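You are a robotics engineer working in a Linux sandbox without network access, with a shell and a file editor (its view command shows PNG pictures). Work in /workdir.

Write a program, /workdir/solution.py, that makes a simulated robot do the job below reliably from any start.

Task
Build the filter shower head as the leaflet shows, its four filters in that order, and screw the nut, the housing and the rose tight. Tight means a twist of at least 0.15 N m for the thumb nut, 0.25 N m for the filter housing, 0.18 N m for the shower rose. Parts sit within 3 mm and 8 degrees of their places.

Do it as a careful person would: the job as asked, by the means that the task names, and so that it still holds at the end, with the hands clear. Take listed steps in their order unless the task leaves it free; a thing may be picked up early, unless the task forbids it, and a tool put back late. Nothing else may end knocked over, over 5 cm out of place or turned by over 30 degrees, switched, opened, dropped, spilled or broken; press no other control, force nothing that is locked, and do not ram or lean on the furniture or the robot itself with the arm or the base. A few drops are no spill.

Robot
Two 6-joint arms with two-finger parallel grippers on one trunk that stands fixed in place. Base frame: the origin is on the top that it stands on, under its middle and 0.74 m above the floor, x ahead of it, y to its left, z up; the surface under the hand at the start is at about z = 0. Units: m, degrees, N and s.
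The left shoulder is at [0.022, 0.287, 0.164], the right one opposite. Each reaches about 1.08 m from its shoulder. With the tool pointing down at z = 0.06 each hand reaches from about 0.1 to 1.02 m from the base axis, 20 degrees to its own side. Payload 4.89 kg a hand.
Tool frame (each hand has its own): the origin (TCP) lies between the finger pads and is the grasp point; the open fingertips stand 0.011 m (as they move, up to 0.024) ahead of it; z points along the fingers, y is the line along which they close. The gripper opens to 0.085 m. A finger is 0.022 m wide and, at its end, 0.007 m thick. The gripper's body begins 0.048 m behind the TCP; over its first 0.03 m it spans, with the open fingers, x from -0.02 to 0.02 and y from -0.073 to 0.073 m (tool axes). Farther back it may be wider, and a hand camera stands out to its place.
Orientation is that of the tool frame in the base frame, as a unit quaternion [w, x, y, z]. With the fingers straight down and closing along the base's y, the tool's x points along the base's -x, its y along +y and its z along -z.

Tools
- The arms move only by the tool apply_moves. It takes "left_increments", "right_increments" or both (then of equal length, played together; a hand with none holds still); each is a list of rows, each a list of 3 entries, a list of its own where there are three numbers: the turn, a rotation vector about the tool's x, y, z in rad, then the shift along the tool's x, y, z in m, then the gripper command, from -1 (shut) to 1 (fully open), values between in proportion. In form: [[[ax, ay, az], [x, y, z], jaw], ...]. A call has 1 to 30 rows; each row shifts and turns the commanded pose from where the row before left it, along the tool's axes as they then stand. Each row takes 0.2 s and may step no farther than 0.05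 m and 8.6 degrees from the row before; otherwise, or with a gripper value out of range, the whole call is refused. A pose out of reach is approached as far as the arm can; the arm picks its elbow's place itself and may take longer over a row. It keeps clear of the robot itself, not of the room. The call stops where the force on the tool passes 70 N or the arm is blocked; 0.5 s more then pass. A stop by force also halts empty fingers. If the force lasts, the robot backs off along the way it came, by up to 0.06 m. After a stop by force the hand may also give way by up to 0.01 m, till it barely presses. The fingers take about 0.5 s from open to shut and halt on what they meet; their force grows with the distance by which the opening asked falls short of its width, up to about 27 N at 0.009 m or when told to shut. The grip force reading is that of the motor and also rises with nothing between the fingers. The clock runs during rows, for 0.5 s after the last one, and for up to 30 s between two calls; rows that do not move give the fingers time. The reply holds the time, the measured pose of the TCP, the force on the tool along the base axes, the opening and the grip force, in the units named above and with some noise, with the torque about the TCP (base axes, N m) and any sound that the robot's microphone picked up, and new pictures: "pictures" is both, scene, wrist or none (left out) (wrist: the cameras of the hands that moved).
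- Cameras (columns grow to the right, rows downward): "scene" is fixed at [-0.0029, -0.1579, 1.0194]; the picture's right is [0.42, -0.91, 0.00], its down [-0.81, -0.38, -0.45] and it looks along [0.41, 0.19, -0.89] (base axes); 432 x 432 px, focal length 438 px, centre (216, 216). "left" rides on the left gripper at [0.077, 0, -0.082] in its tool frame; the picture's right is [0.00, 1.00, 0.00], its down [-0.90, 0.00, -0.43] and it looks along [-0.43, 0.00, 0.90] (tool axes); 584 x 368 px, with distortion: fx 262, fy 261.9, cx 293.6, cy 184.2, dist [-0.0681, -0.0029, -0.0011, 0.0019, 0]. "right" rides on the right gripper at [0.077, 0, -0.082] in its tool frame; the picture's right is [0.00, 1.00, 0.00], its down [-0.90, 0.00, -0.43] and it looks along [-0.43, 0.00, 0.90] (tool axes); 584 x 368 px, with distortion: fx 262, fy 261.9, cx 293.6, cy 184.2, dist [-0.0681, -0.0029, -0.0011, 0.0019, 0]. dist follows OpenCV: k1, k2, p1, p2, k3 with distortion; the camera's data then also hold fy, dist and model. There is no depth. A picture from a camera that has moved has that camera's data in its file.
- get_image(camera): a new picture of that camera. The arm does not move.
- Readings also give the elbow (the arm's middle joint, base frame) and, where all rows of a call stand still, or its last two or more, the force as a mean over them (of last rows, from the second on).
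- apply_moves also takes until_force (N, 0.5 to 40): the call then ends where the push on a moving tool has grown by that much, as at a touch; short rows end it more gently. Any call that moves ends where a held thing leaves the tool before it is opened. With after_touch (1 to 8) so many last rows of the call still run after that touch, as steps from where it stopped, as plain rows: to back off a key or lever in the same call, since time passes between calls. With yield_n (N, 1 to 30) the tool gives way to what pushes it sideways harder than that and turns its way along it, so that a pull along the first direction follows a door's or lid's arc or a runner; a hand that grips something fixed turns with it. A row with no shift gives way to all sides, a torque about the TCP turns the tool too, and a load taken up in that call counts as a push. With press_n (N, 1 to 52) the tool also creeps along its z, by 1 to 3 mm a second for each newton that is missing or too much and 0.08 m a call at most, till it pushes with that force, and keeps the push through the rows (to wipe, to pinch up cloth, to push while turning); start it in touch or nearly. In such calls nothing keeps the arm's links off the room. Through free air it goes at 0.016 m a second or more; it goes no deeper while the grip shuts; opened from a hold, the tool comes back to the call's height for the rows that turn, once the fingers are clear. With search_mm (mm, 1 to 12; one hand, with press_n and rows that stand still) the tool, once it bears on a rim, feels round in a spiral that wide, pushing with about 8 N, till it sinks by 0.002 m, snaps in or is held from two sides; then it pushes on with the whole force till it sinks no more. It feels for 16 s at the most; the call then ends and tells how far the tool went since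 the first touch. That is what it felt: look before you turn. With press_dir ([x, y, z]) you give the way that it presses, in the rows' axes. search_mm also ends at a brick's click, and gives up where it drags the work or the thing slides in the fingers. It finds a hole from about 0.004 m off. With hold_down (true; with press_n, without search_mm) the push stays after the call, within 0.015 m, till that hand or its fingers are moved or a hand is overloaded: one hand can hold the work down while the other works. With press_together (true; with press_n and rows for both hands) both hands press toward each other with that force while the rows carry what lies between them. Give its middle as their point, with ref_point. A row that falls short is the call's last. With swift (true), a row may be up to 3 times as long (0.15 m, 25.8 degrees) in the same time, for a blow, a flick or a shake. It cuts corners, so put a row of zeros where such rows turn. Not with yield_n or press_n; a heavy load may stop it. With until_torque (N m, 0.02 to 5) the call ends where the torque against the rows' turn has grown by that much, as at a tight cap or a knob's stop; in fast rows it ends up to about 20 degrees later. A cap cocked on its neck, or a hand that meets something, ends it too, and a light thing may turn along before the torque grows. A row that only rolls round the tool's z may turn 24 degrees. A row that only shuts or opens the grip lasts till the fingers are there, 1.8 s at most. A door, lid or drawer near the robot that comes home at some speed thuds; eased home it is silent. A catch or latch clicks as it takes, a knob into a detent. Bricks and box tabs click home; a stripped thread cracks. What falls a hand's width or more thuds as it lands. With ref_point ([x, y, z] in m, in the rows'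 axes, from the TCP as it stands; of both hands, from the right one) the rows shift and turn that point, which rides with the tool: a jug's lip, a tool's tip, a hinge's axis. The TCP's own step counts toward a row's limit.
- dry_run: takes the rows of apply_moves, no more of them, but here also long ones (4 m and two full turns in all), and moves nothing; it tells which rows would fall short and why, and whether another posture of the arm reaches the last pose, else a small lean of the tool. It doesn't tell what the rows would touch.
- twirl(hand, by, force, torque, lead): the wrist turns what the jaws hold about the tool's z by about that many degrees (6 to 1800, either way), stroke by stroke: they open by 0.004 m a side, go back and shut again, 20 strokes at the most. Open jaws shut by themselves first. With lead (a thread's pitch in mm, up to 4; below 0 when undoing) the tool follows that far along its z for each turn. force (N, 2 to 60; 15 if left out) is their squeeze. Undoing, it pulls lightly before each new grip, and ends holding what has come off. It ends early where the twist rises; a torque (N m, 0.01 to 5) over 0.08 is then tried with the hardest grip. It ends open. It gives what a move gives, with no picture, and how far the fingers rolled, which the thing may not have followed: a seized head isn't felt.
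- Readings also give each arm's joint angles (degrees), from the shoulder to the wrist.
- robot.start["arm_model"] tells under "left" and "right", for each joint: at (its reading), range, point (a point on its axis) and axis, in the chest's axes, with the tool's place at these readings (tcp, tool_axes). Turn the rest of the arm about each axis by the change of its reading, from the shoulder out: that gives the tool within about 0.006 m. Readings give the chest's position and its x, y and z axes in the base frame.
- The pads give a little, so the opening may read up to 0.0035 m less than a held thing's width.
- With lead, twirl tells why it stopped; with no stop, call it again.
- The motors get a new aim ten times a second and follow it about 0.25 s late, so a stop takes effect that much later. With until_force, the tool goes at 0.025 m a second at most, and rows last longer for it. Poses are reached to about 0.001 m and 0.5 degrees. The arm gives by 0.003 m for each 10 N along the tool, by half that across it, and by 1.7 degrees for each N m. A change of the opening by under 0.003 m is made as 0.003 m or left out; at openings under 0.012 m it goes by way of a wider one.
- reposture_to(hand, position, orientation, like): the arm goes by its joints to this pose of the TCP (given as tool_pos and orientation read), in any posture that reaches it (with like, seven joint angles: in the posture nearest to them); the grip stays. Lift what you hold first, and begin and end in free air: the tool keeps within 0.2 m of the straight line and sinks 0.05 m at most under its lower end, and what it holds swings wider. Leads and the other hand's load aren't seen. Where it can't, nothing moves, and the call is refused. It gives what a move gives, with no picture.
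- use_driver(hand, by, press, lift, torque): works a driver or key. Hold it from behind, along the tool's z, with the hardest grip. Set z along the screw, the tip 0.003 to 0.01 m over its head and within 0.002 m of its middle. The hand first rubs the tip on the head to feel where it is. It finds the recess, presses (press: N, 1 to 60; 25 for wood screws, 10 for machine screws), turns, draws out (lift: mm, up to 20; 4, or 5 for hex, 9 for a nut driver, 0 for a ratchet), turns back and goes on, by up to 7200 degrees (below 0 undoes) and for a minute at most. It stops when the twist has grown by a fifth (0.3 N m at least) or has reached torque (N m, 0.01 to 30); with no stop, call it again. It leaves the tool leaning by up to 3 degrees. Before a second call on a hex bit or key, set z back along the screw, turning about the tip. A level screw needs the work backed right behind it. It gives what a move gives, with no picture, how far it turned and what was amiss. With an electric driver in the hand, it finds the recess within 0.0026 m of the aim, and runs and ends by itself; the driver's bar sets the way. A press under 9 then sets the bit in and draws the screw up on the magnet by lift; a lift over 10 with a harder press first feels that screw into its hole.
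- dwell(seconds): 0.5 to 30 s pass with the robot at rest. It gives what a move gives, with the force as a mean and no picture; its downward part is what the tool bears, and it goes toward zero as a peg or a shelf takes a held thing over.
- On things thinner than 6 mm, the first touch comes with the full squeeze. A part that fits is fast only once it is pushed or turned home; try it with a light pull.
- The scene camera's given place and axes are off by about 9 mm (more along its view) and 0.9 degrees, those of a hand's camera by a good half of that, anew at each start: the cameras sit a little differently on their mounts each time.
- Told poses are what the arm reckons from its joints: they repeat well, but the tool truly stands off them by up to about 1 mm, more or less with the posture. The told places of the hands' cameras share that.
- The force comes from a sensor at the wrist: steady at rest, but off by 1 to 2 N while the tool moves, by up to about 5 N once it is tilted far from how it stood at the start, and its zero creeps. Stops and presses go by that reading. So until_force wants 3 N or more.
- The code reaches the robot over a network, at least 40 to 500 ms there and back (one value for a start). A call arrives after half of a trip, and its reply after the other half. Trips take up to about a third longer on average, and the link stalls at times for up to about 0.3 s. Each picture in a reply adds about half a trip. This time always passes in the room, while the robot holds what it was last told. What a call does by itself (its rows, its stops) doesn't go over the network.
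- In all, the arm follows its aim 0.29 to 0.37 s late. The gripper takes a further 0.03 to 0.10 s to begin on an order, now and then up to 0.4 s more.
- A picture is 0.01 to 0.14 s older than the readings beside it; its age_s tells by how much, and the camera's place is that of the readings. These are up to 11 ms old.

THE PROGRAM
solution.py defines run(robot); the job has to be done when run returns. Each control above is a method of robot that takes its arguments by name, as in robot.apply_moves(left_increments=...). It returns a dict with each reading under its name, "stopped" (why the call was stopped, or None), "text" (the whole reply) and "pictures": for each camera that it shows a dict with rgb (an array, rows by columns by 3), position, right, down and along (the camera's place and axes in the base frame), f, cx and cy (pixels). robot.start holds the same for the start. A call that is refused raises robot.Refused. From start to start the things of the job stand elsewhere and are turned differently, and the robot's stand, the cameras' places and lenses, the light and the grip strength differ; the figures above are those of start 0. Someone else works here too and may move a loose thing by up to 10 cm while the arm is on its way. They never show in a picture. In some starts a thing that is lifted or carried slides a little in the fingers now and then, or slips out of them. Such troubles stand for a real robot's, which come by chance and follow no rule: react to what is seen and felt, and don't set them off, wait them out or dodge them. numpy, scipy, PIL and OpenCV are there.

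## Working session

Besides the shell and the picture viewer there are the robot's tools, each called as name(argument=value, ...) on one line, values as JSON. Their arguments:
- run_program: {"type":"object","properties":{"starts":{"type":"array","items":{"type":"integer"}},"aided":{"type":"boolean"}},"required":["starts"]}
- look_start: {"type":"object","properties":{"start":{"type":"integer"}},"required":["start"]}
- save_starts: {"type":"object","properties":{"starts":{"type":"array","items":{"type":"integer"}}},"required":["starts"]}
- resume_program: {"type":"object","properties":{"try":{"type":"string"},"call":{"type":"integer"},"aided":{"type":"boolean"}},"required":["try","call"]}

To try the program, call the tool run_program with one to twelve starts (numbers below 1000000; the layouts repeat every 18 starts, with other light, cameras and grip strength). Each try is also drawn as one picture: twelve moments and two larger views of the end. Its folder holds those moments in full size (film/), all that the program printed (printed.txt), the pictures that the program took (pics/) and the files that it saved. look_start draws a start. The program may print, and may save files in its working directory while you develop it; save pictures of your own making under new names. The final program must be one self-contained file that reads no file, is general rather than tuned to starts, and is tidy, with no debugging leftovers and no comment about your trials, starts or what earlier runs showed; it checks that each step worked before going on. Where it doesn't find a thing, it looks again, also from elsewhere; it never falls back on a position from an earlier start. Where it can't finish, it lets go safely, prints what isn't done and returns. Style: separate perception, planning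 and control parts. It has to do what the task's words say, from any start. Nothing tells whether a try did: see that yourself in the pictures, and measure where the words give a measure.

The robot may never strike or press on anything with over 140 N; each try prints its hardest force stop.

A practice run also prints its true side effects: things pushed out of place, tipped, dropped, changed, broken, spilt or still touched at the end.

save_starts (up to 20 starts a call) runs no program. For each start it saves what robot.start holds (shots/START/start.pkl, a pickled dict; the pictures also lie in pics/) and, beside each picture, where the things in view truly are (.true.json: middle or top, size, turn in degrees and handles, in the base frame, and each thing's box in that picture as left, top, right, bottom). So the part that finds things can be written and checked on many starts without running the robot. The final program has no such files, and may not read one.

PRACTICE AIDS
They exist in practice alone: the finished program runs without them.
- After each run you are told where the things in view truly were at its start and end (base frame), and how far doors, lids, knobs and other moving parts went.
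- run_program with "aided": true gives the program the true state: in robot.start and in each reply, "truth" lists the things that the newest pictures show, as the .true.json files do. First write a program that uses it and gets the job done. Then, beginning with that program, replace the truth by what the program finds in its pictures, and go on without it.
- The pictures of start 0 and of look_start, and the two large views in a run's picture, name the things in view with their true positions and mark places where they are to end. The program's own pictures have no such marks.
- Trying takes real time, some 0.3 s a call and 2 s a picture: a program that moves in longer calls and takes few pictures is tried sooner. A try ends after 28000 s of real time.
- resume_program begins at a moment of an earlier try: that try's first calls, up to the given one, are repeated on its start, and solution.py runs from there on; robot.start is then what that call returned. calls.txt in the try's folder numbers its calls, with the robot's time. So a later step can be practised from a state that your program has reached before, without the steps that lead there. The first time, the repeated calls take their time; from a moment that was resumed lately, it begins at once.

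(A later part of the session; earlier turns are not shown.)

```bash
cd /workdir && cat src/s5_job.py
```

```text
# ======================================================================================
# The job
# ======================================================================================

PARKED = Pose(np.array([0.45, 0.29, 0.72]), 0, -30)
SURVEY = [Pose(np.array([0.41, y, 0.29]), 0, 15) for y in (-0.27, -0.03, 0.2)]
WIDER_SURVEY = [Pose(np.array([x, y, 0.31]), yaw, lean) for x, y, yaw, lean in (
    (0.32, 0.25, 0, 30), (0.32, -0.08, 0, 30), (0.32, -0.40, 0, 30), (0.50, -0.38, 90, 15),
    (0.47, -0.08, 140, 15), (0.50, 0.22, -90, 15))]
CALIBRATION_TURNS = ((-70, 40), (-80, 0), (0, 0), (0, 30), (80, -25), (80, 0), (160, 0))
WORK_YAW, SIDE_YAW = -30.0, -65.0
WIDE = 0.085


class Job:
    """Puts the parts on the base one after the other."""

    STEPS_PER_PART = 16

    def __init__(self, robot):
        self.arm, self.spare_arm = Arm(robot, "right"), Arm(robot, "left")
        self.scene = Scene()
        self.planner = Planner(self.scene, Chain(robot.start, "right"))
        self.hold = None
        self.failed_grasps = []
        self.tight = set()

    # Looking ---------------------------------------------------------------------------

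    def look(self):
        arm = self.arm
        picture = arm.picture()
        return View(picture, arm.position, arm.axes, arm.opening, self.scene.camera)

    def look_from(self, pose):
        self.travel(pose)
        return self.look()

    def travel(self, goal):
        arm = self.arm
        known = self.scene.bench is not None
        way = self.planner.route(arm.aim, goal, arm.opening, self.hold) if known else [goal]
        arm.move(*way, speed=0.05 if self.hold and self.hold.grip.hold is None else 0.15)

    def get_ready(self):
        """Parks the other arm, measures the camera's mount and finds all things."""
        scene = self.scene
        self.spare_arm.move(self.spare_arm.aim.at_height(0.5), PARKED)
        views = []
        for poses in (SURVEY, WIDER_SURVEY):
            views += [self.look_from(pose) for pose in poses]
            scene.bench = Bench.seen_in(views)
            nearest = next((view for view in views[1:] + views[:1]
                            if scene.bench and scene.search([view], BASE)), None)
            if nearest:
                break
        else:
            raise Setback("the filter base was not found")
        for kind in scene.SEARCH_ORDER[1:8]:
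            scene.search([nearest], kind)
        marks = [body for body in scene.bodies.values() if tilt_of(body.axis) < 0.1]
        middle = scene.bodies[BASE].position
        turns = [Pose(middle + UP * 0.205, yaw, lean) for yaw, lean in CALIBRATION_TURNS]
        if not calibrate(scene.camera, views + [self.look_from(pose) for pose in turns], marks):
            raise Setback("the camera's views do not agree")
        scene.bodies.clear()
        scene.update(views)

    def survey(self, kind):
        """Finds the base and a part anew, from farther afield if need be."""
        scene, views = self.scene, []
        self.arm.grip(WIDE)
        for poses in (SURVEY, WIDER_SURVEY):
            views += [self.look_from(pose) for pose in poses]
            scene.update(views)
            if BASE not in scene.bodies:
                continue
            lying = scene.bodies.get(kind) if kind in scene.bodies and not scene.is_on_base(kind) else None
            on_base = scene.bodies[kind].match if self.inspect(kind) else 0.0
            if lying and scene.credit(kind, lying) > on_base:
                scene.bodies[kind] = lying
            if kind in scene.bodies:
                return
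        raise Lost("it was not found")

    def look_at_base(self, viewpoint):
        """Finds the base from the pose that the function gives, following it if it was moved."""
        scene = self.scene
        for _ in range(3):
            base = scene.bodies[BASE]
            view = self.look_from(viewpoint())
            view = self.check_hold(view) if self.hold else view
            if not scene.recheck([view], BASE) and not scene.search([view], BASE):
                scene.bodies[BASE] = base
                break
            if flat_distance(base.position, scene.bodies[BASE].position) < 10 * MM:
                return view
        raise Setback("the base is not where it was")

    def inspect(self, kind):
        """Looks at the base from the side. Returns whether the part is on it."""
        scene, rise = self.scene, UP * (0.0 if kind is HOUSING else kind.shape.top)
        self.arm.grip(WIDE)
        view = self.look_at_base(
            lambda: self.planner.viewpoint(scene.seat_of(kind) + rise, SIDE_YAW, 40, 0.2))
        return scene.find_on_base(view, kind)

    def check_hold(self, view):
        """Measures how the part sits in the fingers. Returns the view without it."""
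        hold, grip = self.hold, self.hold.grip
        if grip.firm and view.opening < (grip.width + grip.hold) / 2:
            raise Dropped("the fingers are empty")
        expected = hold.body_at(view.tool_position, view.tool_axes)
        body = find_in_hand(view, expected)
        fingers = view.tool_position + hand_points(view.opening)[:, :3] @ view.tool_axes.T
        if body.match < 0.7 * hold.kind.least_match or body.distance(fingers).min() > 4 * MM:
            if not grip.firm:
                raise Setback("it is not seen in the fingers")
            body = expected
        self.hold = Hold.of(hold.kind, grip, body, view.tool_position, view.tool_axes)
        return view.without(body.slices())

    # Handling --------------------------------------------------------------------------

    def approach(self, kind):
        """Brings the hand before a part and takes a last look at it. Returns the grasp."""
        scene, planner = self.scene, self.planner
        body = scene.bodies[kind]
        views = [self.look_from(planner.viewpoint(body.position, -45, 15, 0.24))]
        for _ in range(4):
            if not scene.recheck(views[-1:], kind):
                scene.false_leads.append((kind, scene.bodies[kind].position))
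                if not scene.search(views[-1:], kind):
                    raise Setback("it is not where it was")
            scene.recheck(views[-2:], kind)
            scene.check_neighbours(views[-1:], kind)
            grasp = planner.grasp(kind, self.failed_grasps)
            before = grasp.pose.backed(planner.STANDOFF)
            distance, angle = before.gap(self.arm.aim)
            if len(views) > 1 and distance < 8 * MM and angle < 10:
                return grasp
            self.arm.grip(max(grasp.opening, 0.06))
            views.append(self.look_from(before))
        return grasp

    def close_on(self, grip):
        """Shuts the fingers on a part, and checks that they met it."""
        arm = self.arm
        if grip.gentle:
            for opening in grip.width - np.arange(0.4, 3, 0.4) * MM:
                arm.grip(opening)
                arm.rest()
                if arm.squeeze > 0.6:
                    break
                arm.grip(grip.width + 5 * MM)
            else:
                raise Setback("the fingers met nothing")
        if grip.hold is not None:
            arm.grip(grip.hold)
            if abs(arm.opening - grip.width) > 3.5 * MM:
                raise Setback("the fingers did not close on it")

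    def reach_in(self, grasp):
        """Brings the open fingers round a part, feeling for what may be in their way."""
        arm, grip, pose = self.arm, grasp.grip, grasp.pose
        near = pose.backed(grasp.depth + 12 * MM)
        deepest = pose.backed(-2.5 * MM) if grip.flat else pose
        touched = arm.feel(near.position - arm.aim.position, 5, 4 * MM)
        if not touched:
            arm.settle(near)
            touched = arm.feel(deepest.position - near.position, 4, 1.5 * MM)
        if touched and (pose.position - arm.position) @ pose.axes[:, 2] > 2.5 * MM:
            arm.move(arm.aim.backed(30 * MM), speed=0.05)
            raise Setback("something is in the fingers' way")
        growth = fingertip(grip.width) - fingertip(grasp.opening)
        if touched and growth > 0:
            arm.move(arm.aim.backed(growth + (0.0 if grip.flat else 0.5 * MM)))

    def pick(self, kind):
        arm = self.arm
        grasp = self.approach(kind)
        grip = grasp.grip
        self.failed_grasps.append(grasp)
        self.travel(grasp.pose.backed(self.planner.STANDOFF))
        arm.grip(grasp.opening)
        self.reach_in(grasp)
        try:
            self.close_on(grip)
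        except Setback:
            self.let_go(grasp.opening)
            raise
        hold = Hold.of(kind, grip, self.scene.bodies.pop(kind), arm.position, arm.axes)
        self.hold = replace(hold, offset=hold.offset * [1, 0, 1], axis=unit(hold.axis * [1, 0, 1]))
        arm.move(arm.aim.raised(15 * MM), speed=0.02)
        if grip.hold is not None:
            self.check_hold(self.look())
            self.failed_grasps.pop()

    def let_go(self, opening, back=40 * MM):
        arm, hold = self.arm, self.hold
        if hold:
            self.scene.bodies[hold.kind] = hold.body_at(arm.position, arm.axes)
        self.hold = None
        arm.grip(opening)
        arm.move(arm.aim.backed(back), speed=0.08)

    def put_down(self):
        """Stands the held part on a free spot of the board."""
        arm, hold = self.arm, self.hold
        pose = self.planner.resting_place(hold, arm.aim)
        self.travel(pose.raised(15 * MM))
        arm.feel(-UP * 15 * MM, 3, 2 * MM)
        self.let_go(hold.grip.approaches[0])
        body = self.scene.bodies[hold.kind]
        self.scene.bodies[hold.kind] = replace(body, position=body.position
                                               + UP * (BOARD_TOP - body.lowest))

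    def line_up(self):
        """Measures the base and the held part in one picture."""
        def viewpoint():
            base = self.scene.bodies[BASE]
            top = base.position + UP * base.shape.top
            if self.hold.kind is not HOUSING:
                return self.planner.viewpoint(top, WORK_YAW, 20, 0.17)
            return self.planner.viewpoint(top, WORK_YAW, 10, 0.2).shifted(direction(WORK_YAW - 90) * 0.07)

        self.scene.measure_base(self.look_at_base(viewpoint))

    def put_on(self):
        """Lowers the held part over the base and lets go of it. Returns whether it did."""
        arm, scene = self.arm, self.scene
        kind = self.hold.kind
        for _ in range(3):
            self.line_up()
            hold, base = self.hold, scene.bodies[BASE]
            if not hold.fit_to_put_on:
                return False
            seated = hold.pose_for(scene.seat_of(kind), SIDE_YAW if hold.lean > 45 else WORK_YAW,
                                   hold.lean)
            entry = seated.raised(base.shape.top - kind.shape.bottom - kind.seat)
            self.travel(entry.raised(20 * MM))
            arm.settle(entry.raised(4 * MM))
            if self.lower(hold, entry, seated):
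                self.let_go(hold.grip.approaches[0], 70 * MM if hold.lean > 45 else 30 * MM)
                return True
            arm.move(arm.aim.at_height(entry.position[2] + 10 * MM), speed=0.03)
        raise Setback("it does not go onto the base")

    def lower(self, hold, entry, seated):
        """Lowers a part from just over the base's top. Returns whether it went on."""
        arm, thread = self.arm, THREADS.get(hold.kind)
        goal = seated.raised(thread.length - 3 * MM) if thread else self.planner.release_pose(hold, seated)
        goal, top = goal.position[2], entry.position[2]
        enough = goal + (7 * MM if thread else 4 * MM)
        for _ in range(3):
            touched = False
            for height, force, step in ((max(top - 6 * MM, goal), 3, MM), (goal, 5, 2.5 * MM)):
                if not touched and arm.aim.position[2] > height + 0.1 * MM:
                    touched = arm.feel(UP * (height - arm.aim.position[2]), force, step)
            before = arm.position[2]
            if before > enough:
                arm.feel_for_hole()
            if arm.position[2] < enough or arm.position[2] > before - 2 * MM:
                break
        return arm.position[2] < (enough if thread else max(enough, top - 10 * MM))

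    def centre_ring(self):
        """Nudges a ring that hangs askew on the boss to the middle, so that it drops."""
        arm = self.arm
        for yaw in (-50, 40):
            pose = Pose(self.scene.seat_of(RING) + UP * 6 * MM, yaw, 35).backed(13 * MM)
            arm.grip(WIDE)
            self.travel(pose.raised(30 * MM))
            if not arm.feel(-UP * 30 * MM, 4, 3 * MM):
                arm.grip(56.5 * MM)
                arm.grip(WIDE)
            arm.move(pose.raised(30 * MM), speed=0.05)
            if not self.inspect(RING) or self.scene.is_seated(RING):
                return

    def screw_down(self, kind):
        """Screws a part down stroke by stroke, until it takes the torque."""
        arm, thread = self.arm, THREADS[kind]
        grip, seat = thread.grip, self.scene.seat_of(kind)
        rise = float(np.clip(self.scene.bodies[kind].position[2] - seat[2], 0, thread.length))
        seated = Pose(seat + UP * (grip.height - grip.depths[1] + fingertip(grip.width)))
        arm.grip(grip.approaches[0])
        self.travel(seated.raised(rise + 40 * MM))
        first_yaw = arm.aim.yaw + arm.joints[-1] + 160
        if arm.feel(-UP * 40 * MM, 4, 3 * MM):
            arm.move(arm.aim.raised(40 * MM))
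            raise Setback("something is in the fingers' way")
        for stroke in range(int(thread.length / thread.pitch * 360 / 280) + 4):
            arm.roll(arm.aim.yaw - first_yaw)
            arm.settle(replace(seated.raised(rise), yaw=first_yaw), 0.5 * MM)
            slack = arm.twist()
            self.close_on(grip)
            push = {} if stroke else {"press_n": 4}
            step = 12 if rise > 1.5 * thread.pitch else 6
            if (arm.roll(280, thread.pitch, step, until_torque=0.5 * thread.torque, **push)
                    and self.tighten(thread, slack)):
                self.tight.add(kind)
                break
            rise = max(0.0, rise - thread.pitch * (first_yaw - arm.aim.yaw) / 360)
            arm.grip(grip.width + 9 * MM)
        self.let_go(grip.width + 12 * MM)

    def tighten(self, thread, slack):
        """Turns on in small steps with the hardest grip. Returns whether the thread is tight.

        The sensor wavers, so the twist has to pass the mark well, and more than once.
        """
        arm, shares = self.arm, [0.0]
        arm.grip(0.0)
        while arm.joints[-1] < 168 and len(shares) < 24:
            arm.roll(2.5, thread.pitch)
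            shares = sorted([*shares, (arm.moment[2] - slack) / thread.torque], reverse=True)
            if shares[0] > 2.4 or shares[1] > 1.8 or len(shares) > 7 and shares[1] < 0.5:
                break
        return sum(shares[:2]) > 2.8 or shares[0] > 2.4

    # The order of work -----------------------------------------------------------------

    def advance(self, kind):
        """Takes the next step with a part. Returns whether the part is built in."""
        scene = self.scene
        if kind not in scene.bodies:
            raise Setback("it is not in sight")
        if scene.is_on_base(kind):
            if scene.is_seated(kind) and (kind not in THREADS or kind in self.tight):
                return True
            if kind is RING:
                self.centre_ring()
                return False
            if kind in THREADS and tilt_of(scene.bodies[kind].axis) < 12:
                self.screw_down(kind)
                self.inspect(kind)
                return False
        self.tight.discard(kind)
        self.pick(kind)
        if self.hold.fit_to_put_on and self.put_on():
            self.inspect(kind)
        else:
            self.put_down()
        return False

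    def free_hand(self):
        """Puts down what the hand still holds."""
        try:
            if self.hold:
                self.put_down()
        except Dropped:
            self.hold = None

    def build_in(self, kind):
        self.failed_grasps, setbacks, must_look = [], [], False
        for _ in range(self.STEPS_PER_PART):
            try:
                if must_look:
                    self.free_hand()
                    self.survey(kind)
                    must_look = False
                if self.advance(kind):
                    self.scene.add_to_base(kind)
                    return
            except Setback as setback:
                print(f"{kind.name}: {setback}")
                setbacks.append(setback)
                must_look = True
                if isinstance(setback, Dropped):
                    self.hold = None
                if sum(isinstance(past, Lost) for past in setbacks) > 2:
                    break
        raise Setback(f"the {kind.name} could not be built in")

    def stand_back(self):
        """Lets go safely and takes the hand away from the work."""
        self.free_hand()
        self.arm.grip(WIDE)
        self.travel(SURVEY[0])


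def run(robot):
    job = Job(robot)
    try:
        job.get_ready()
        for kind in LEAFLET_ORDER:
            job.build_in(kind)
    except Setback as setback:
        print(f"Stopped: {setback}")
    try:
        job.stand_back()
    except Setback as setback:
        print(f"The hand could not be cleared: {setback}")
    undone = [kind.name for kind in LEAFLET_ORDER if kind not in job.scene.built]
    print(f"Not built in: {', '.join(undone)}" if undone else "The shower head is built and tight.")
```

```bash
cd /workdir && cat src/s2_scene.py
```

```text
BOARD_TOP = 12 * MM
TABLE_AREA = ((0.12, -0.64), (0.68, 0.46))


def table_grid(step, height):
    (x0, y0), (x1, y1) = TABLE_AREA
    x, y = np.meshgrid(np.arange(x0, x1, step), np.arange(y0, y1, step))
    return np.dstack([x, y, np.full_like(x, height)])


def largest_patch(views, surface, grid, allowed=True):
    """The points of a level grid that lie in the largest patch of this surface."""
    seen = np.array([sample(view.clear, view.project(grid)) for view in views])
    alike = np.array([sample(view.likeness(surface), view.project(grid)) for view in views])
    mask = (((alike * seen).sum(axis=0) > 0.5 * seen.sum(axis=0)) & allowed).astype(np.uint8)
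    mask = cv2.morphologyEx(mask, cv2.MORPH_OPEN, np.ones((5, 5), np.uint8))
    count, labels, stats, _ = cv2.connectedComponentsWithStats(mask)
    return grid[labels == 1 + np.argmax(stats[1:, cv2.CC_STAT_AREA])] if count > 1 else grid[:0, 0]


@dataclass(frozen=True, eq=False)
class Bench:
    """The parts board on the table, and the leaflet that leans back behind it."""
    middle: np.ndarray
    axes: np.ndarray
    half_size: np.ndarray
    leaflet_foot: float
    leaflet_span: tuple

    LEAFLET_TOP = 0.27
    LEAFLET_SLOPE = 0.68

    @classmethod
    def seen_in(cls, views):
        grid = table_grid(2 * MM, BOARD_TOP)
        board = largest_patch(views, "board", grid)
        if len(board) * (2 * MM) ** 2 < 0.05:
            return None
        middle, size, angle = cv2.minAreaRect((board[:, :2] / MM).astype(np.float32))
        grid = table_grid(2 * MM, 0.0)
        far_edge = board[:, 0].max()
        paper = largest_patch(views, "paper", grid, np.abs(grid[..., 0] - far_edge - 0.08) < 0.07)
        foot, span = far_edge + 0.03, (-1.0, 1.0)
        if len(paper) * (2 * MM) ** 2 > 0.003:
            foot = np.percentile([paper[paper[:, 1] == y, 0].min() for y in set(paper[:, 1])], 25)
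            along = paper[np.abs(paper[:, 0] - foot - 15 * MM) < 8 * MM, 1]
            span = (along.min(), along.max())
        return cls(np.array(middle) * MM, rotation(UP * np.radians(angle))[:2, :2],
                   np.array(size) * MM / 2 + MM, foot, span)

    def off_board(self, points):
        """Level distance outside the board's outline; negative within it."""
        return (np.abs((points[..., :2] - self.middle) @ self.axes) - self.half_size).max(axis=-1)

    def level(self, points):
        return np.where(self.off_board(points) < 0, BOARD_TOP, 0.0)

    def leaflet_distance(self, points):
        x, y, z = np.moveaxis(points, -1, 0)
        return np.max([(self.leaflet_foot + self.LEAFLET_SLOPE * z - x) * 0.82, z - self.LEAFLET_TOP,
                       self.leaflet_span[0] - y, y - self.leaflet_span[1]], axis=0)

    def leaflet_pieces(self, height):
        """The leaflet from this height up, and its side borders."""
        right, left = self.leaflet_span
        return [np.array([[self.leaflet_foot + self.LEAFLET_SLOPE * z, y, z]
                          for y in span for z in (lowest, self.LEAFLET_TOP)])
                for span, lowest in (((right, left), height), ((right - 0.02, right + 0.03), 0.0),
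                                     ((left - 0.03, left + 0.02), 0.0))]

    def ground_distance(self, points):
        return np.minimum(points[..., 2],
                          np.maximum(points[..., 2] - BOARD_TOP, self.off_board(points)))


def resting_axes(kind):
    """The ways in which a part may lie, about 10 mm apart at its ends."""
    tilts = {*kind.rests, 30, 60} if kind.may_lean and kind is not HOUSING else kind.rests
    counts = [int(2 * np.pi * kind.shape.size * np.sin(np.radians(tilt)) / (10 * MM)) + 1
              for tilt in tilts]
    return np.array([direction(360 * i / count, tilt)
                     for tilt, count in zip(tilts, counts) for i in range(count)])


def guess_places(views, kind, bench):
    """A few different places on the table where the views may show a part, the likeliest first."""
    shape, axes = kind.shape, resting_axes(kind)
    grid = table_grid(4 * MM, BOARD_TOP + min(shape.radius, -shape.bottom)).reshape(-1, 3)
    grid = grid[bench.leaflet_distance(grid * [1, 1, 0]) > 5 * MM]
    guesses = []
    for view in views:
        hints = sum(view.likeness(surface) for surface in shape.surfaces)
        hints = ((cv2.blur(hints, (5, 5)) > 0.45) * view.clear).astype(np.uint8)
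        gaps = sample(cv2.distanceTransform(1 - hints, cv2.DIST_L2, 3), view.project(grid))
        gaps *= (grid - view.position) @ view.axes[:, 2] / view.focal
        seeds = grid[(gaps < 0.8 * min(shape.size, 65 * MM)) & view.shows(grid)]
        if len(seeds):
            feet = seeds * [1, 1, 0] + UP * bench.level(seeds)[:, None]
            positions = (feet + UP * shape.depth(axes)[:, None, None]).reshape(-1, 3)
            turned = np.repeat(axes, len(seeds), axis=0)
            scores = np.concatenate([
                matches([view], shape, positions[i:i + 5000], turned[i:i + 5000], 1.4, alike=False)
                for i in range(0, len(positions), 5000)])
            guesses += [Body(shape, positions[i], turned[i], scores[i])
                        for i in np.argsort(-scores)[:300]]

    def differ(a, b):
        cosine = abs(a.axis @ b.axis) if kind.two_sided else a.axis @ b.axis
        return np.linalg.norm(a.position - b.position) > 0.3 * shape.size or cosine < 0.7

    chosen = []
    for guess in sorted(guesses, key=lambda body: -body.match):
        if len(chosen) < 8 and all(differ(guess, other) for other in chosen):
            chosen.append(guess)
    return chosen


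def calibrate(camera, views, bodies):
    """Finds how the camera sits on its mount, from upright bodies that several views show.

    Returns whether the views then agree with each other.
    """
    for reach in (6 * MM, 2 * MM, 1 * MM):
        sightings = []
        for view in views:
            for index, body in enumerate(bodies):
                tall = body.shape is assembly(())
                if view.shows(body.hull()).mean() > 0.95:
                    seen = fit([view], body, LEVEL * reach, LEVEL * reach * 6 if tall else ())
                    heights = [body.shape.top, 20 * MM] if tall else [body.shape.top]
                    sightings += [(view, index, height, view.project(seen.position + seen.axis * height))
                                  for height in heights if seen.match > 0.3]
        if len(sightings) < 12:
            return False

        def misses(values):
            for view in views:
                view.place(values[:6])
            shifts = values[6:].reshape(-1, 2) @ LEVEL
            return np.concatenate([view.project(bodies[i].position + shifts[i] + UP * height) - pixel
                                   for view, i, height, pixel in sightings] + [values * 20])

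        found = least_squares(misses, np.r_[camera.mount, np.zeros(2 * len(bodies))],
                              loss="cauchy", f_scale=reach / MM * 0.4, x_scale=MM)
        error = np.median(np.abs(misses(found.x)))
        camera.mount = found.x[:6]
        bodies = [replace(body, position=body.position + shift)
                  for body, shift in zip(bodies, found.x[6:].reshape(-1, 2) @ LEVEL)]
    return error < 0.5


class Scene:
    """Where the things on the table are.

    The base is found by its foot, but its body holds the post and all that is built in.
    """

    SEARCH_ORDER = (BASE, NUT, WASHER, CERAMIC, ZINC, CARBON, RING, FLEECE, STRAINER, STUD, ROSE,
                    HOUSING)

    def __init__(self):
        self.camera = Camera()
        self.bench = None
        self.bodies = {}
        self.built = []
        self.false_leads = []

    def keep(self, kind, body):
        self.bodies[kind] = replace(body, shape=assembly(tuple(self.built))) if kind is BASE else body

    def others(self, kind):
        return [body for other, body in self.bodies.items() if other is not kind]

    def add_to_base(self, kind):
        self.built.append(kind)
        self.bodies.pop(kind, None)
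        self.keep(BASE, self.bodies[BASE])

    def unhidden(self, views, kind, height):
        """The views without the other things that rise above this height."""
        solids = [points for other, body in self.bodies.items()
                  if other not in (kind, PEGS.get(kind), HOUSING)
                  for points in body.slices() if points[:, 2].max() > height]
        return [view.without(solids) for view in views]

    def _gap(self, kind, body):
        """How far a body is from the nearest other thing."""
        points = body.filling()
        return np.min([self.bench.leaflet_distance(points)]
                      + [other.distance(points) for name, other in self.bodies.items()
                         if name not in (kind, PEGS.get(kind))])

    def _fit_lying(self, views, kind, body):
        """Fits a body that lies about. One that seems to rest by itself is taken as such."""
        if not kind.may_lean:
            return fit(views, body, LEVEL * 4 * MM)
        free = fit_freely(views, body)
        axis = -free.axis if kind.two_sided and free.axis[2] < 0 else free.axis
        tilt = min(kind.rests, key=lambda rest: abs(rest - tilt_of(axis)))
        axis = direction(heading_of(axis), tilt)
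        swing = [np.cross(UP, axis) * 0.1] if tilt % 180 else ()
        grounds = (self.bench.level(free.position), PEG_REST)[:2 if kind in PEGS else 1]
        resting = max((fit(views, Body(body.shape, free.position * [1, 1, 0]
                                       + UP * (ground + body.shape.depth(axis)), axis),
                           LEVEL * 4 * MM, swing) for ground in grounds), key=lambda b: b.match)
        propped = (self._gap(kind, free) < 4 * MM
                   or abs(self.bench.off_board(free.position)) < body.shape.radius)
        return resting if resting.match > (0.9 if propped else 0.7) * free.match else free

    def recheck(self, views, kind):
        """Fits a thing near where it was last seen. Returns whether it is there."""
        body = replace(self.bodies[kind], shape=kind.shape)
        views = self.unhidden(views, kind, max(body.hull()[:, 2].max(), 27 * MM))
        found = self._fit_lying(views, kind, body)
        if found.match > kind.least_match:
            self.keep(kind, found)
        return found.match > kind.least_match

    def measure_base(self, view):
        """Fits the whole of the base, which tells best where its top is."""
        self.keep(BASE, fit([view], self.bodies[BASE], LEVEL * 1.5 * MM))

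    def search(self, views, kind):
        """Looks for a thing in the open, and then on other things. Returns whether it was found."""
        self.bodies.pop(kind, None)
        leaflet = self.bench.leaflet_pieces(70 * MM if kind is HOUSING else -5 * MM)
        views = [view.without(leaflet) for view in views]
        best = 0.0
        for height, trust in ((15 * MM, 1.0), (33 * MM, 0.75)):
            unexplained = self.unhidden(views, kind, height)
            for guess in guess_places(unexplained, kind, self.bench):
                body = self._fit_lying(unexplained, kind, guess)
                credit = trust * self.credit(kind, body)
                if trust * body.match > kind.least_match and credit > best and self._has_room(kind, body):
                    best = credit
                    self.keep(kind, body)
            if best > 0.3:
                break
        return kind in self.bodies

    def credit(self, kind, body):
        """A body's match, less for each time that a close look found nothing there."""
        return body.match * 0.5 ** sum(other is kind and flat_distance(place, body.position) < 15 * MM
                                       for other, place in self.false_leads)

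    def _has_room(self, kind, body):
        return self._gap(kind, body) > -5 * MM and body.lowest > -6 * MM

    def update(self, views):
        """Checks every thing that is not built in yet, and searches for those that are gone."""
        self.bench = Bench.seen_in(views) or self.bench
        kinds = [kind for kind in self.SEARCH_ORDER if kind not in self.built]
        for kind in kinds:
            if kind in self.bodies and not self.recheck(views, kind):
                del self.bodies[kind]
        for kind in kinds:
            if kind not in self.bodies and self.search(views, kind) and kind in PEGS:
                body, peg = self.bodies[kind], PEGS[kind]
                if abs(body.lowest - PEG_REST) < 3 * MM and peg not in self.bodies:
                    self.bodies[peg] = Body(peg.shape, body.position * [1, 1, 0] + UP * 18 * MM)

    def check_neighbours(self, views, kind):
        """Finds again the things near a part that the views no longer show in their places."""
        for other, body in list(self.bodies.items()):
            if (other in (BASE, *LEAFLET_ORDER) and other is not kind
                    and flat_distance(body.position, self.bodies[kind].position) < 0.16):
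                body = replace(body, shape=other.shape)
                clear = self.unhidden(views, other, max(body.hull()[:, 2].max(), 27 * MM))
                if (max(view.shows(body.hull()).mean() for view in clear) > 0.8
                        and fit(clear, body, LEVEL * 3 * MM).match < 0.7 * other.least_match
                        and not self.search(views, other)):
                    self.keep(other, body)

    def seat_of(self, kind):
        return self.bodies[BASE].position + UP * kind.seat

    def is_on_base(self, kind):
        body, seat = self.bodies[kind], self.seat_of(kind)
        return flat_distance(body.position, seat) < 20 * MM and body.position[2] > seat[2] - 6 * MM

    def is_seated(self, kind):
        return self.is_on_base(kind) and (self.bodies[kind].position - self.seat_of(kind))[2] < 3.5 * MM

    def find_on_base(self, view, kind):
        """Looks for a part on the base, in its seat or above. Returns whether it is there."""
        self.bodies.pop(kind, None)
        base, seat = self.bodies[BASE], self.seat_of(kind)
        body = find_ring(view, base, seat) if kind is RING else find_on_post(view, base, seat, kind)
        if body.match > 0.7 * kind.least_match:
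            self.bodies[kind] = body
        return kind in self.bodies


def find_ring(view, base, seat):
    """Tells by its dark band whether the ring lies in its seat, jams askew or lies on the boss."""
    rests = [(0, 1.5, UP), (12, 18, UP)] + [(7, 3, direction(h, 14)) for h in range(0, 360, 30)]
    rings = [Body(RING.shape, seat + np.array([x, y, rise]) * MM, axis) for rise, play, axis in rests
             for x, y in product(np.arange(-play, play + 1, 1.5), repeat=2)]
    points = np.array([ring.circles([(24.5 * MM, 0), (26.5 * MM, 0)]) for ring in rings])
    seen = view.shows(points)
    for reach in np.arange(2, 60, 2) * MM:
        seen &= base.distance(points + unit(view.position - points) * reach) > 0
    darkness = np.clip(sample(view.dark_bands(), view.project(points)) / 0.6, 0, 1)
    scores = (seen * (2 * darkness - 1)).mean(axis=1)
    best = np.argmax(scores + 0.12 * np.array([ring.position[2] < seat[2] + MM for ring in rings]))
    return replace(rings[best], match=scores[best])


def find_on_post(view, base, seat, kind):
    """Fits a part on the base's axis. It counts as askew only where that suits clearly better."""
    top = base.position[2] + base.shape.top - kind.shape.bottom
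    places = seat + UP * np.arange(0, top - seat[2] + 3 * MM, 1.5 * MM)[:, None]
    guesses = []
    for axis in [UP] + [direction(heading, 14) for heading in range(0, 360, 60)]:
        scores = matches([view], kind.shape, places, np.tile(axis, (len(places), 1)), 1.0, False)
        guesses.append(Body(kind.shape, places[np.argmax(scores)], axis, scores.max()))
    upright = fit([view], guesses[0], np.diag([0.5, 0.5, 2]) * MM)
    askew = fit_freely([view], max(guesses, key=lambda body: body.match))
    return askew if askew.match > max(upright.match / 0.85, kind.least_match) else upright


def find_in_hand(view, body):
    """Fits a held part. It counts as slid or swung only where that suits the view clearly better."""
    sideways, closing, ahead = view.tool_axes.T
    swing = np.cross(closing, body.axis)
    leeway = [sideways * 5 * MM, closing * MM, ahead * 5 * MM]
    kept = fit([view], body, [sideways * MM, closing * MM])
    kept = replace(kept, match=max(kept.match, fit([view], body, view.tool_axes.T * MM).match))
    slid = fit([view], fit([view], body, leeway), view.tool_axes.T * MM, (), FINE)
    swung = fit([view], fit([view], body, leeway, [swing * 0.2]), view.tool_axes.T * MM,
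                [swing * 0.05, closing * 0.02], FINE)
    return max((kept, 1.0), (slid, 0.84), (swung, 0.74), key=lambda pair: pair[0].match * pair[1])[0]
```

```bash
cd /workdir && cat src/s2_view.py src/s2_match.py; cat dev/devtail.py; cat dev/build.sh dev/tv.sh dev/ed.py
```

```text
# ======================================================================================
# Perception
# ======================================================================================

# Ranges of lightness, redness, blueness and speckle, as logarithms against the board's colour.
ANY = (-9, 9)
SURFACES = {
    "board": ((-1.2, 0.3), (-0.04, 0.03), (-0.02, 0.04), ANY),
    "slate": ((-1.3, -0.1), (0.0, 0.06), (-0.15, -0.06), ANY),
    "black": ((-9, -0.55), (0.05, 0.14), (-0.12, -0.02), ANY),
    "white": ((0.15, 9), (0.06, 0.12), (-0.12, -0.03), (0, 0.025)),
    "dotted": ((-0.25, 9), (0.07, 0.13), (-0.13, -0.01), (0.04, 9)),
    "mesh": ((-0.25, 9), (0.07, 0.13), (-0.13, -0.01), (0.03, 9)),
    "chrome": ((-0.05, 9), (0.07, 0.16), (-0.18, -0.02), ANY),
    "steel": ((-0.6, 9), (0.07, 0.18), (-0.2, -0.02), ANY),
    "paper": ((-0.3, 9), (0.05, 0.14), (-0.2, -0.03), ANY),
    "yellow": (ANY, (0.16, 0.36), (-1.2, -0.55), ANY),
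    "orange": (ANY, (0.45, 0.9), (-0.9, -0.35), ANY),
    "red": (ANY, (0.45, 1.3), (-0.2, -0.03), ANY),
    "blue": (ANY, (-0.6, -0.12), (0.18, 0.6), ANY),
}
MIRRORS = ("chrome", "steel", "mesh")
TOLERANCES = np.array([0.15, 0.025, 0.03, 0.015], np.float32)


@dataclass
class Camera:
    """What has been learnt of the hand camera: its shift and turn, and the board's colour in it."""
    mount: np.ndarray = field(default_factory=lambda: np.zeros(6))
    board_colour: np.ndarray = None


class View:
    """A picture of the hand camera with the lens's distortion taken out."""

    SIZE = (660, 410)

    def __init__(self, picture, tool_position, tool_axes, opening, camera):
        self.tool_position, self.tool_axes, self.opening = tool_position, tool_axes, opening
        self.told_position = np.array(picture["position"], float)
        self.told_axes = np.array([picture[name] for name in ("right", "down", "along")], float).T
        self.focal, self.middle = picture["f"], np.array(self.SIZE) / 2
        lens = np.array([[picture["f"], 0, picture["cx"]],
                         [0, picture.get("fy", picture["f"]), picture["cy"]], [0, 0, 1]])
        ideal = np.array([[self.focal, 0, self.middle[0]], [0, self.focal, self.middle[1]],
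                          [0, 0, 1]])
        maps = cv2.initUndistortRectifyMap(lens, np.array(picture.get("dist", np.zeros(5)), float),
                                           None, ideal, self.SIZE, cv2.CV_32FC1)
        rgb = np.asarray(picture["rgb"], np.float32)
        self.rgb = np.clip(cv2.remap(rgb, *maps, cv2.INTER_CUBIC, None, cv2.BORDER_REPLICATE), 0, 255)
        self._framed = cv2.erode(cv2.remap(np.ones(rgb.shape[:2], np.uint8), *maps, cv2.INTER_NEAREST),
                                 np.ones((5, 5), np.uint8), borderValue=0)
        self.place(camera.mount)
        if camera.board_colour is None:
            camera.board_colour = self._bluest_colour()
        self._maps = {0: self._find_edges()}
        self._looks = self._find_looks(camera.board_colour)

    def place(self, mount):
        """Sets the camera's pose, given how it sits on its mount."""
        self.position = self.told_position + self.told_axes @ mount[:3]
        self.axes = self.told_axes @ rotation(mount[3:])
        self.__dict__.pop("clear", None)

    def project(self, points):
        local = (points - self.position) @ self.axes
        return local[..., :2] / np.maximum(local[..., 2:], 0.01) * self.focal + self.middle

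    def on_level(self, pixels, height):
        """Where the rays through these pixels meet a level plane."""
        flat = (np.asarray(pixels, float) - self.middle) / self.focal
        rays = np.concatenate([flat, np.ones_like(flat[..., :1])], axis=-1) @ self.axes.T
        return self.position + rays * (height - self.position[2]) / np.minimum(rays[..., 2:], -0.05)

    def _blanked(self, mask, solids):
        mask = mask.copy()
        for points in solids:
            outline = cv2.convexHull(np.round(self.project(points)).astype(np.int32))
            cv2.fillConvexPoly(mask, outline, 0)
        return mask

    @cached_property
    def clear(self):
        """1 where the picture shows the room, 0 on the fingers and outside the frame."""
        corners = [np.array(np.meshgrid(*zip(*box))).reshape(3, -1).T
                   for box in hand_boxes(self.opening)[:7]]
        return self._blanked(self._framed, self.tool_position + corners @ self.tool_axes.T)

    def without(self, solids):
        """The same view with some convex sets of points blanked out."""
        view = copy(self)
        view.clear = self._blanked(self.clear, solids)
        return view

    def shows(self, points):
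        return sample(self.clear, self.project(points)) > 0

    def _find_edges(self):
        """Edges as vectors at twice their angle, of length about 1 on the crest of a clear one."""
        shade = cv2.GaussianBlur(np.sqrt(self.rgb + 4), (0, 0), 0.7)
        dx, dy = (cv2.Sobel(shade, cv2.CV_32F, *order, scale=1 / 8) for order in ((1, 0), (0, 1)))
        energy = (dx * dx + dy * dy).sum(axis=2)
        doubled = np.dstack([(dx * dx - dy * dy).sum(axis=2), 2 * (dx * dy).sum(axis=2)])
        crest = cv2.GaussianBlur(cv2.dilate(energy, np.ones((3, 3), np.uint8)), (0, 0), 1.0)
        return doubled / (crest + 0.06)[..., None]

    def edges(self, blur):
        if blur not in self._maps:
            self._maps[blur] = cv2.GaussianBlur(self._maps[0], (0, 0), blur) * (1 + blur / 2)
        return self._maps[blur]

    def _bluest_colour(self):
        """The colour of the large blue-grey thing in the picture."""
        colours = np.log(cv2.blur(self.rgb, (5, 5))[self.clear > 0] + 4)
        blueness = colours[:, 2] - colours[:, 0]
        return np.median(colours[blueness > np.percentile(blueness, 78)], axis=0)

    def _find_looks(self, board_colour):
        def logs(blur):
            return np.log(cv2.GaussianBlur(self.rgb, (0, 0), blur) + 4) - board_colour

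        light, (red, green, blue) = logs(0.6).mean(axis=2), cv2.split(logs(1.0))
        pits = cv2.morphologyEx(light, cv2.MORPH_BLACKHAT, np.ones((5, 5), np.uint8))
        return light, red - green, blue - green, cv2.GaussianBlur(np.minimum(pits, 0.2), (0, 0), 2)

    def dark_bands(self):
        """How much darker each pixel is than what lies on both sides of it."""
        return cv2.morphologyEx(self._looks[0], cv2.MORPH_BLACKHAT, np.ones((15, 15), np.uint8))

    def likeness(self, surface):
        """How much each pixel looks like this surface, from 0 to 1."""
        if surface not in self._maps:
            misfit = sum(((look - np.clip(look, *limits)) / tolerance) ** 2 for look, limits, tolerance
                         in zip(self._looks, SURFACES[surface], TOLERANCES))
            self._maps[surface] = np.exp(-misfit / 2)
        return self._maps[surface]


def sample(image, pixels):
    """An image's values at an array of pixels; 0 outside."""
    count = pixels.size // 2
    rows = np.zeros((count // 1024 + 1, 1024, 2), np.float32)
    rows.reshape(-1, 2)[:count] = pixels.reshape(-1, 2)
    values = cv2.remap(image, rows, None, cv2.INTER_LINEAR).reshape(-1, *image.shape[2:])
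    return values[:count].reshape(pixels.shape[:-1] + image.shape[2:])


def evidence(view, shape, positions, axes, blur, alike):
    """How well a picture bears out each of many poses of a shape.

    Returns, for the edges and then for each surface, their agreement with the picture and the
    share of them that is in view. Poses that are alike share one sight of the shape.
    """
    to_eye = view.position - positions
    distances = np.linalg.norm(to_eye, axis=1)
    rises = (to_eye * axes).sum(axis=1)
    facing = unit(to_eye - axes * rises[:, None] + 1e-9)
    frames = (np.stack([facing, np.cross(axes, facing), axes], axis=1) @ view.axes).astype(np.float32)
    origins = (-to_eye @ view.axes).astype(np.float32)[:, None]
    step = 5 if alike else 12
    tilts = np.round(np.degrees(np.arccos(np.clip(rises / distances, -1, 1))) / step).astype(int)
    ranges = np.clip(np.round(np.log2(distances) * 2), -7, 0).astype(int)
    sights = np.full(len(tilts), tilts[0] * 8 - ranges[0]) if alike else tilts * 8 - ranges
    thin = slice(None, None, 1 if blur < 1 else 2 if alike else 3)
    result = np.zeros((1 + len(shape.surfaces), 2, len(positions)))

    def flatten(points, chosen):
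        local = points @ frames[chosen] + origins[chosen]
        flat = local[..., :2] / np.maximum(local[..., 2:], 0.01)
        pixels = flat * view.focal + view.middle.astype(np.float32)
        return flat, pixels, sample(view.clear, pixels)

    for sight in np.unique(sights):
        edges, tangents, patches = shape.sight(sight // 8 * step, 2.0 ** -(sight % 8 / 2))
        chosen = np.flatnonzero(sights == sight)
        flat, pixels, seen = flatten(edges[thin], chosen)
        way = tangents[thin] @ frames[chosen]
        x, y = (way[..., i] - flat[..., i] * way[..., 2] for i in (0, 1))
        found = sample(view.edges(blur), pixels)
        along = (found[..., 0] * (y * y - x * x) - found[..., 1] * 2 * x * y) / (x * x + y * y + 1e-9)
        result[0][:, chosen] = (along * seen).mean(axis=1), seen.mean(axis=1)
        count = sum(len(spots[thin]) for spots in patches.values())
        for surface, spots in patches.items():
            _, pixels, seen = flatten(spots[thin, 0], chosen)
            if surface in MIRRORS:  # They have no colour of their own where they mirror the table.
                seen = seen * (frames[chosen] @ view.axes[2] @ spots[thin, 1].T > 0.1)
            agreement = (sample(view.likeness(surface), pixels) * seen).sum(axis=1)
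            result[1 + shape.surfaces.index(surface)][:, chosen] = np.array(
                [agreement, seen.sum(axis=1)]) / count
    return result


def matches(views, shape, positions, axes, blur=0.0, alike=True):
    """A figure from 0 to about 1 for each pose, over all the views."""
    total = sum(evidence(view, shape, positions, axes, blur, alike) for view in views)
    agreement, seen = total[:, 0], total[:, 1]
    weights = np.clip(seen[1:] / 0.1, 1e-3, 1)
    likeness = (agreement[1:] + 0.001) / (seen[1:] + 0.005) + 0.02
    colour = np.exp((weights * np.log(likeness)).sum(axis=0) / weights.sum(axis=0))
    return agreement[0] / np.maximum(seen[0], 0.85) * (0.2 + 0.8 * colour)


COARSE, FINE = (2, 1.4, 1, 0.7, 0, 0, 0, 0), (0.7, 0, 0, 0, 0)


def fit(views, body, shifts, tilts=(), blurs=COARSE):
    """Moves a body to where it best suits the views.

    Its position may change by about each of the shifts, and its axis by about each of the tilts.
    """
    views = [view for view in views if view.shows(body.hull()).mean() > 0.2]
    if not views:
        return replace(body, match=0.0)
    modes = np.array([[*shift, 0, 0, 0] for shift in shifts] + [[0, 0, 0, *tilt] for tilt in tilts])
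    dice = np.random.default_rng(0)
    mean, spread = np.zeros(len(modes)), np.eye(len(modes))

    def poses(draws):
        changes = draws @ modes
        return body.position + changes[:, :3], unit(body.axis + changes[:, 3:])

    for blur in blurs:
        draws = np.vstack([mean, dice.multivariate_normal(mean, spread, 40 * len(modes))])
        scores = matches(views, body.shape, *poses(draws), blur) - 0.002 * (draws ** 2).sum(axis=1)
        best = draws[np.argsort(-scores)[:len(draws) // 8]]
        spread = 0.15 * spread + 0.85 * (best - mean).T @ (best - mean) / len(best)
        mean = best.mean(axis=0)
    positions, axes = poses(mean[None])
    return Body(body.shape, positions[0], axes[0], float(matches(views, body.shape, positions, axes)[0]))


def fit_freely(views, body):
    """Fits a body that may lie in any way."""
    body = fit(views, body, np.eye(3) * 4 * MM, across(body.axis) * 0.2)
    return fit(views, body, np.eye(3) * 1.5 * MM, across(body.axis) * 0.07, FINE)


# ---- dev logging
import pickle,time,os,traceback
LOG=[]; TRACE=open('trace.txt','w'); CTX={'tag':''}; STOP_AFTER=None
def tr(*a): print(*a,file=TRACE,flush=True)
def f1(v,k=1000): return '['+' '.join('%.1f'%(x*k) for x in v)+']'
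class Spy:
    def __init__(s,robot): s.r=robot; s.start=robot.start; s.Refused=robot.Refused; s.n=0; s.truth={}; s.t=0; s.last=None
    def apply_moves(s,**k):
        r=s.r.apply_moves(**k); s.n+=1; s.t=r['time']; s.last=r
        if r.get('pictures'): s.truth={t['name']:t for t in r.pop('truth',None) or []}
        o={a:b for a,b in k.items() if 'incre' not in a and a!='pictures'}
        if r['stopped'] or 'search_mm' in o: tr('    stop#%d'%s.n,o,(r['stopped'] or '')[:70],f1(r['right_tool_pos']),r['right_force'],r['right_moment'],{a:b for a,b in r.items() if not a.startswith(('head','stops','left','right','chest','text','time','stopped','pict','truth'))})
        for l in r['text'].split('\n'):
            if 'sound' in l or 'heard' in l: tr('    SOUND#%d'%s.n,l)
        return r
def tb(name):
    t=SPY.truth.get(name); return 'T%s t%d'%(f1(t['centre']),t['tilt']) if t else 'T?'
def fb(b): return '%s t%.0f m%.2f'%(f1(b.position),tilt_of(b.axis),b.match) if b else None
def wrapm(cls,name,post=None,pre=False):
    f=getattr(cls,name)
    def g(self,*a,**k):
        old=CTX['tag']
        if cls is Job and name!='look': CTX['tag']=name
        if pre: tr('%s #%d t%.0f'%(name,SPY.n,SPY.t),*[x.name for x in a if isinstance(x,Kind)])
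        try: r=f(self,*a,**k)
        except Setback as e:
            if pre: tr('  !!',name,'#%d'%SPY.n,e)
            raise
        finally: tag=CTX['tag']; CTX['tag']=old
        if post: post(self,r,*a)
        return r
    setattr(cls,name,g)
def _look(j,v):
    P=dict(j.arm.reply['pictures']['right']); h=j.hold
    LOG.append(dict(tag=CTX['tag'],n=SPY.n,P=P,p=v.tool_position,R=v.tool_axes,w=v.opening,truth=SPY.truth,mount=j.scene.camera.mount.copy(),built=[k.name for k in j.scene.built],
        bodies={k.name:(b.position,b.axis,b.match) for k,b in j.scene.bodies.items()},hold=h and (h.kind.name,h.offset,h.axis)))
wrapm(Job,'look',_look)
wrapm(Job,'get_ready',lambda j,r:tr(' mount',f1(j.scene.camera.mount),*['\n  %s %s %s'%(k.name,fb(b),'') for k,b in j.scene.bodies.items()]),True)
wrapm(Job,'survey',lambda j,r,k:tr('  found',fb(j.scene.bodies.get(k)),tb(k.name)),True)
wrapm(Job,'inspect',lambda j,r,k:tr('  inspect L%d'%(len(LOG)-1),fb(j.scene.bodies.get(k)),tb(k.name),'base',fb(j.scene.bodies[BASE]),tb('filter base')))
wrapm(Job,'approach',lambda j,g,k:tr('  approach L%d'%(len(LOG)-1),fb(j.scene.bodies.get(k)),tb(k.name),'grip%d yaw%.0f lean%.0f open%.0f depth%.1f'%(GRIPS[k].index(g.grip),g.pose.yaw,g.pose.lean,g.opening*1000,g.depth*1000)))
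def _ch(j,r,v):
    t=SPY.truth.get(j.hold.kind.name)
    tr('  hold L%d'%(len(LOG)-1),f1(j.hold.offset),'lean%.1f side%.1f m%.2f'%(j.hold.lean,np.degrees(j.hold.axis[1]),CTX['m']),t and 'T'+f1((np.array(t['centre'])-v.tool_position)@v.tool_axes)+' t%d'%t['tilt'],'w%.1f g%.1f'%(j.arm.opening*1000,j.arm.squeeze))
wrapm(Job,'check_hold',_ch)
_fih=find_in_hand
def find_in_hand(v,b):
    r=_fih(v,b); CTX['m']=r.match; return r
wrapm(Job,'line_up',lambda j,r:tr('  base',fb(j.scene.bodies[BASE]),tb('filter base')))
wrapm(Job,'lower',lambda j,r,h,e,s,*a:tr('  lower',r,'below entry %.1f over seat %.1f'%((e.position[2]-j.arm.position[2])*1000,(j.arm.position[2]-s.position[2])*1000),j.arm.force))
for n in ('pick','put_on','put_down','centre_ring','screw_down'): wrapm(Job,n,None,True)
wrapm(Arm,'twist',lambda a,r:tr('    twist %.3f yaw%.1f z%.1f F%s'%(r,a.aim.yaw,a.position[2]*1000,a.force)))
_run=run
def run(robot):
    global SPY
    SPY=Spy(robot); t0=time.process_time()
    try: _run(SPY)
    except Exception: print(traceback.format_exc()[-900:])
    finally: print('calls',SPY.n,'pics',len(LOG),'t%.0f'%SPY.t,'cpu%.0f'%(time.process_time()-t0)); pickle.dump(LOG,open('log.pkl','wb'))
#!/bin/bash
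cd /workdir; cat src/s0_head.py src/s1_shapes.py src/s2_view.py src/s2_match.py src/s2_scene.py src/s3_plan.py src/s4_control.py src/s5_job.py > final.py
if [ "$1" = final ]; then cp final.py solution.py; else cat final.py dev/devtail.py $1 > solution.py; fi
python3 -m pyflakes final.py 2>/dev/null; python3 -m py_compile solution.py
#!/bin/bash
# compact trace view
awk '/twist/{split($0,a," "); t=t" "a[2]; next} {if(t!=""){print "    tw"t; t=""} print}' /workdir/runs/$1*/trace.txt | sed 's/stopped in row \([0-9]*\) (right hand): /r\1 /; s/the force on the tool changed by as m[a-z]*/touch/; s/the torque grew by the amount asked; *t*h*e*/torque/; s/ {}$//' | cut -c1-${2:-190}
def sub(f,a,b,n=1):
    f='/workdir/src/'+f
    s=open(f).read(); assert s.count(a)>=1,(f,a); assert n==0 or s.count(a)==n,(f,a,s.count(a)); open(f,'w').write(s.replace(a,b))
def between(f,a,b,new):
    f='/workdir/src/'+f
    s=open(f).read(); assert s.count(a)==1,(f,a,s.count(a)); i=s.index(a); j=s.index(b,i+1) if b else len(s); open(f,'w').write(s[:i]+new+s[j:])
```

```bash
cd /workdir && cat dev/pv.py; cat dev/t26.py; cat dev/t24.py; ls dev runs | head -150
```

```text
# dev harness for perception
import pickle,glob,time,sys
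for f in sorted(glob.glob('/workdir/src/s[012]_*.py'),key=lambda f:['head','shapes','view','match','scene'].index(f.split('_')[-1][:-3])): exec(compile(open(f).read(),f,'exec'))
np.set_printoptions(precision=2,suppress=True,linewidth=170)
RUNS=[r.split('/')[-1] for r in sorted(glob.glob('/workdir/runs/02[01]*'))]
KINDS={k.name:k for k in LEAFLET_ORDER+(BASE,)}
def load(r): return pickle.load(open('/workdir/runs/%s/log.pkl'%r,'rb'))
def mkview(e,cam): return View(e['P'],e['p'],e['R'],e['w'],cam)
def draw(view,bodies,r=None,out=300,c=None):
    c=bodies[0].position if c is None else c; r=r or bodies[0].shape.size*1.3
    u=view.project(c); s=r*view.focal/np.linalg.norm(c-view.position)*1.1; k=out/(2*s)
    M=np.array([[k,0,out/2-k*u[0]],[0,k,out/2-k*u[1]]]); im=view.rgb*(0.6+0.4*view.clear[...,None])
    im=cv2.warpAffine(((im[:,:,::-1]/255)**0.8*255).astype(np.uint8),M,(out,out),flags=cv2.INTER_CUBIC)
    for b in bodies:
        e=view.position-b.position; d=np.linalg.norm(e); f=unit(e-b.axis*(e@b.axis)+1e-9); F=np.array([f,np.cross(b.axis,f),b.axis])
        E,_,Pp=b.shape.sight(round(np.degrees(np.arccos(e@b.axis/d))),round(d,2))
        for p in view.project(E@F+b.position)@M[:,:2].T+M[:,2]: cv2.circle(im,(int(p[0]*16),int(p[1]*16)),14,(0,0,255),-1,cv2.LINE_AA,4)
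    return im
def label(im,s): cv2.putText(im,s,(3,12),0,0.42,(0,255,255),1); return im
def grid(ims,cols,f='/workdir/v/a.png'):
    h,w=ims[0].shape[:2]; M=np.zeros(((len(ims)+cols-1)//cols*h,cols*w,3),np.uint8)
    for k,i in enumerate(ims): M[k//cols*h:k//cols*h+h,k%cols*w:k%cols*w+w]=i
    cv2.imwrite(f,M)
def true_body(t):
    k=KINDS[t['name']]; c=np.array(t['centre'])
    if k is BASE: c[2]=0.012
    if k is NUT and t['tilt']==0: c[2]=t['foot_top_z'][0]+0.0055
    return Body(k.shape,c)
exec(open('/workdir/dev/pv.py').read())
import os
rs=[r for r in sorted(os.listdir('/workdir/runs')) if r[:3] in ('031','032','035') and os.path.exists('/workdir/runs/%s/log.pkl'%r)]
im=np.full((900,1500,3),255,np.uint8)
for r in rs:
    L=load(r); cam=Camera(); mkview(L[1],cam); cam.mount=L[-1]['mount']
    V=[mkview(L[i],cam) for i in range(3)]; B=Bench.seen_in(V)
    x,y=np.meshgrid(np.arange(0.25,0.5,0.01),np.arange(-0.75,0.75,0.002)); g=np.dstack([x,y+B.middle[1],0*x])
    seen=np.array([sample(v.clear,v.project(g)) for v in V]).astype(float)
    for k,(j,c,sc) in enumerate(((0,150,80),(1,450,300),(2,650,300))):
        val=(np.array([sample(v._looks[j],v.project(g)) for v in V])*seen).sum((0,2))/np.maximum(seen.sum((0,2)),1)
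        cv2.polylines(im,[np.c_[np.arange(750)*2,c-val*sc].astype(np.int32)],False,tuple(int(t) for t in np.random.randint(0,200,3)))
        for t in np.arange(-0.8,0.6,0.2 if k else 0.4): cv2.putText(im,'%.1f'%t,(700,int(c-t*sc)),0,0.35,(0,0,255))
for yy in (-0.585,0.585): cv2.line(im,(int((yy+0.75)*1000),0),(int((yy+0.75)*1000),900),(0,0,255))
cv2.imwrite('v/a.png',im)
exec(open('/workdir/dev/kin0.py').read().split("if __name__")[0])
np.set_printoptions(precision=3,suppress=True,linewidth=170)
s=pickle.load(open('/workdir/shots/0/start.pkl','rb')); K=Kin(s,'right')
for q in ([41.3,64.7,14.9,56.8,70.9,37.4],[-35.1,-10.2,123.3,97.9,77.6,38.2],[38.4,62.0,36.1,74.8,71.3,35.4]):
    t,R,P,A=K.fk(np.array(q)); print(t,'elbow',P[2],'w1',P[3],'axis',A[2],'w2',P[4],'w3',P[5])
print(K.pt)
dev:
build.sh
cal.pkl
cal2.pkl
cam.py
collect.py
crop.py
devtail.py
e1.py
e10.py
e11.py
e12.py
e13.py
e14.py
e15.py
e16.py
e17.py
e18.py
e19.py
e2.py
e20.py
e21.py
e22.py
e3.py
e4.py
e5.py
e6.py
e7.py
e8.py
e9.py
ed.py
ex.sh
hx.py
kin0.py
lib0.py
lib1.py
lm.py
mock.py
mont.py
obs.pkl
par.sh
pv.py
t1.py
t10.py
t11.py
t12.py
t13.py
t14.py
t15.py
t16.py
t17.py
t18.py
t19.py
t2.py
t20.py
t21.py
t22.py
t23.py
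t24.py
t25.py
t26.py
t3.py
t4.py
t5.py
t6.py
t7.py
t7.sh
t8.py
t9.py
tp.py
tv.sh

runs:
002_start0
003_start0
004_start0
005_start0
006_start0
006_start1
007_start1
008_start3
008_start5
009_start5
010_start5
011_start5
012_start5
013_start5
014_start5
015_start5
016_start5
017_start5
018_start0
018_start1
018_start2
018_start23
018_start41
018_start5
019_start108
019_start111
019_start116
019_start117
019_start121
019_start125
020_start111
021_start109
021_start110
021_start112
021_start116
021_start117
021_start121
021_start125
022_start109
022_start111
022_start121
023_start111
024_start111
024_start129
024_start147
024_start165
024_start183
024_start201
024_start219
024_start237
025_start111
025_start129
025_start147
025_start165
026_start165
027_start165
028_start165
029_start111
029_start129
029_start147
029_start165
029_start183
029_start201
030_start5
031_start126
032_start252
032_start253
032_start254
032_start256
032_start257
032_start258
033_start257
034_start257
035_start272
035_start273
035_start277
035_start278
```

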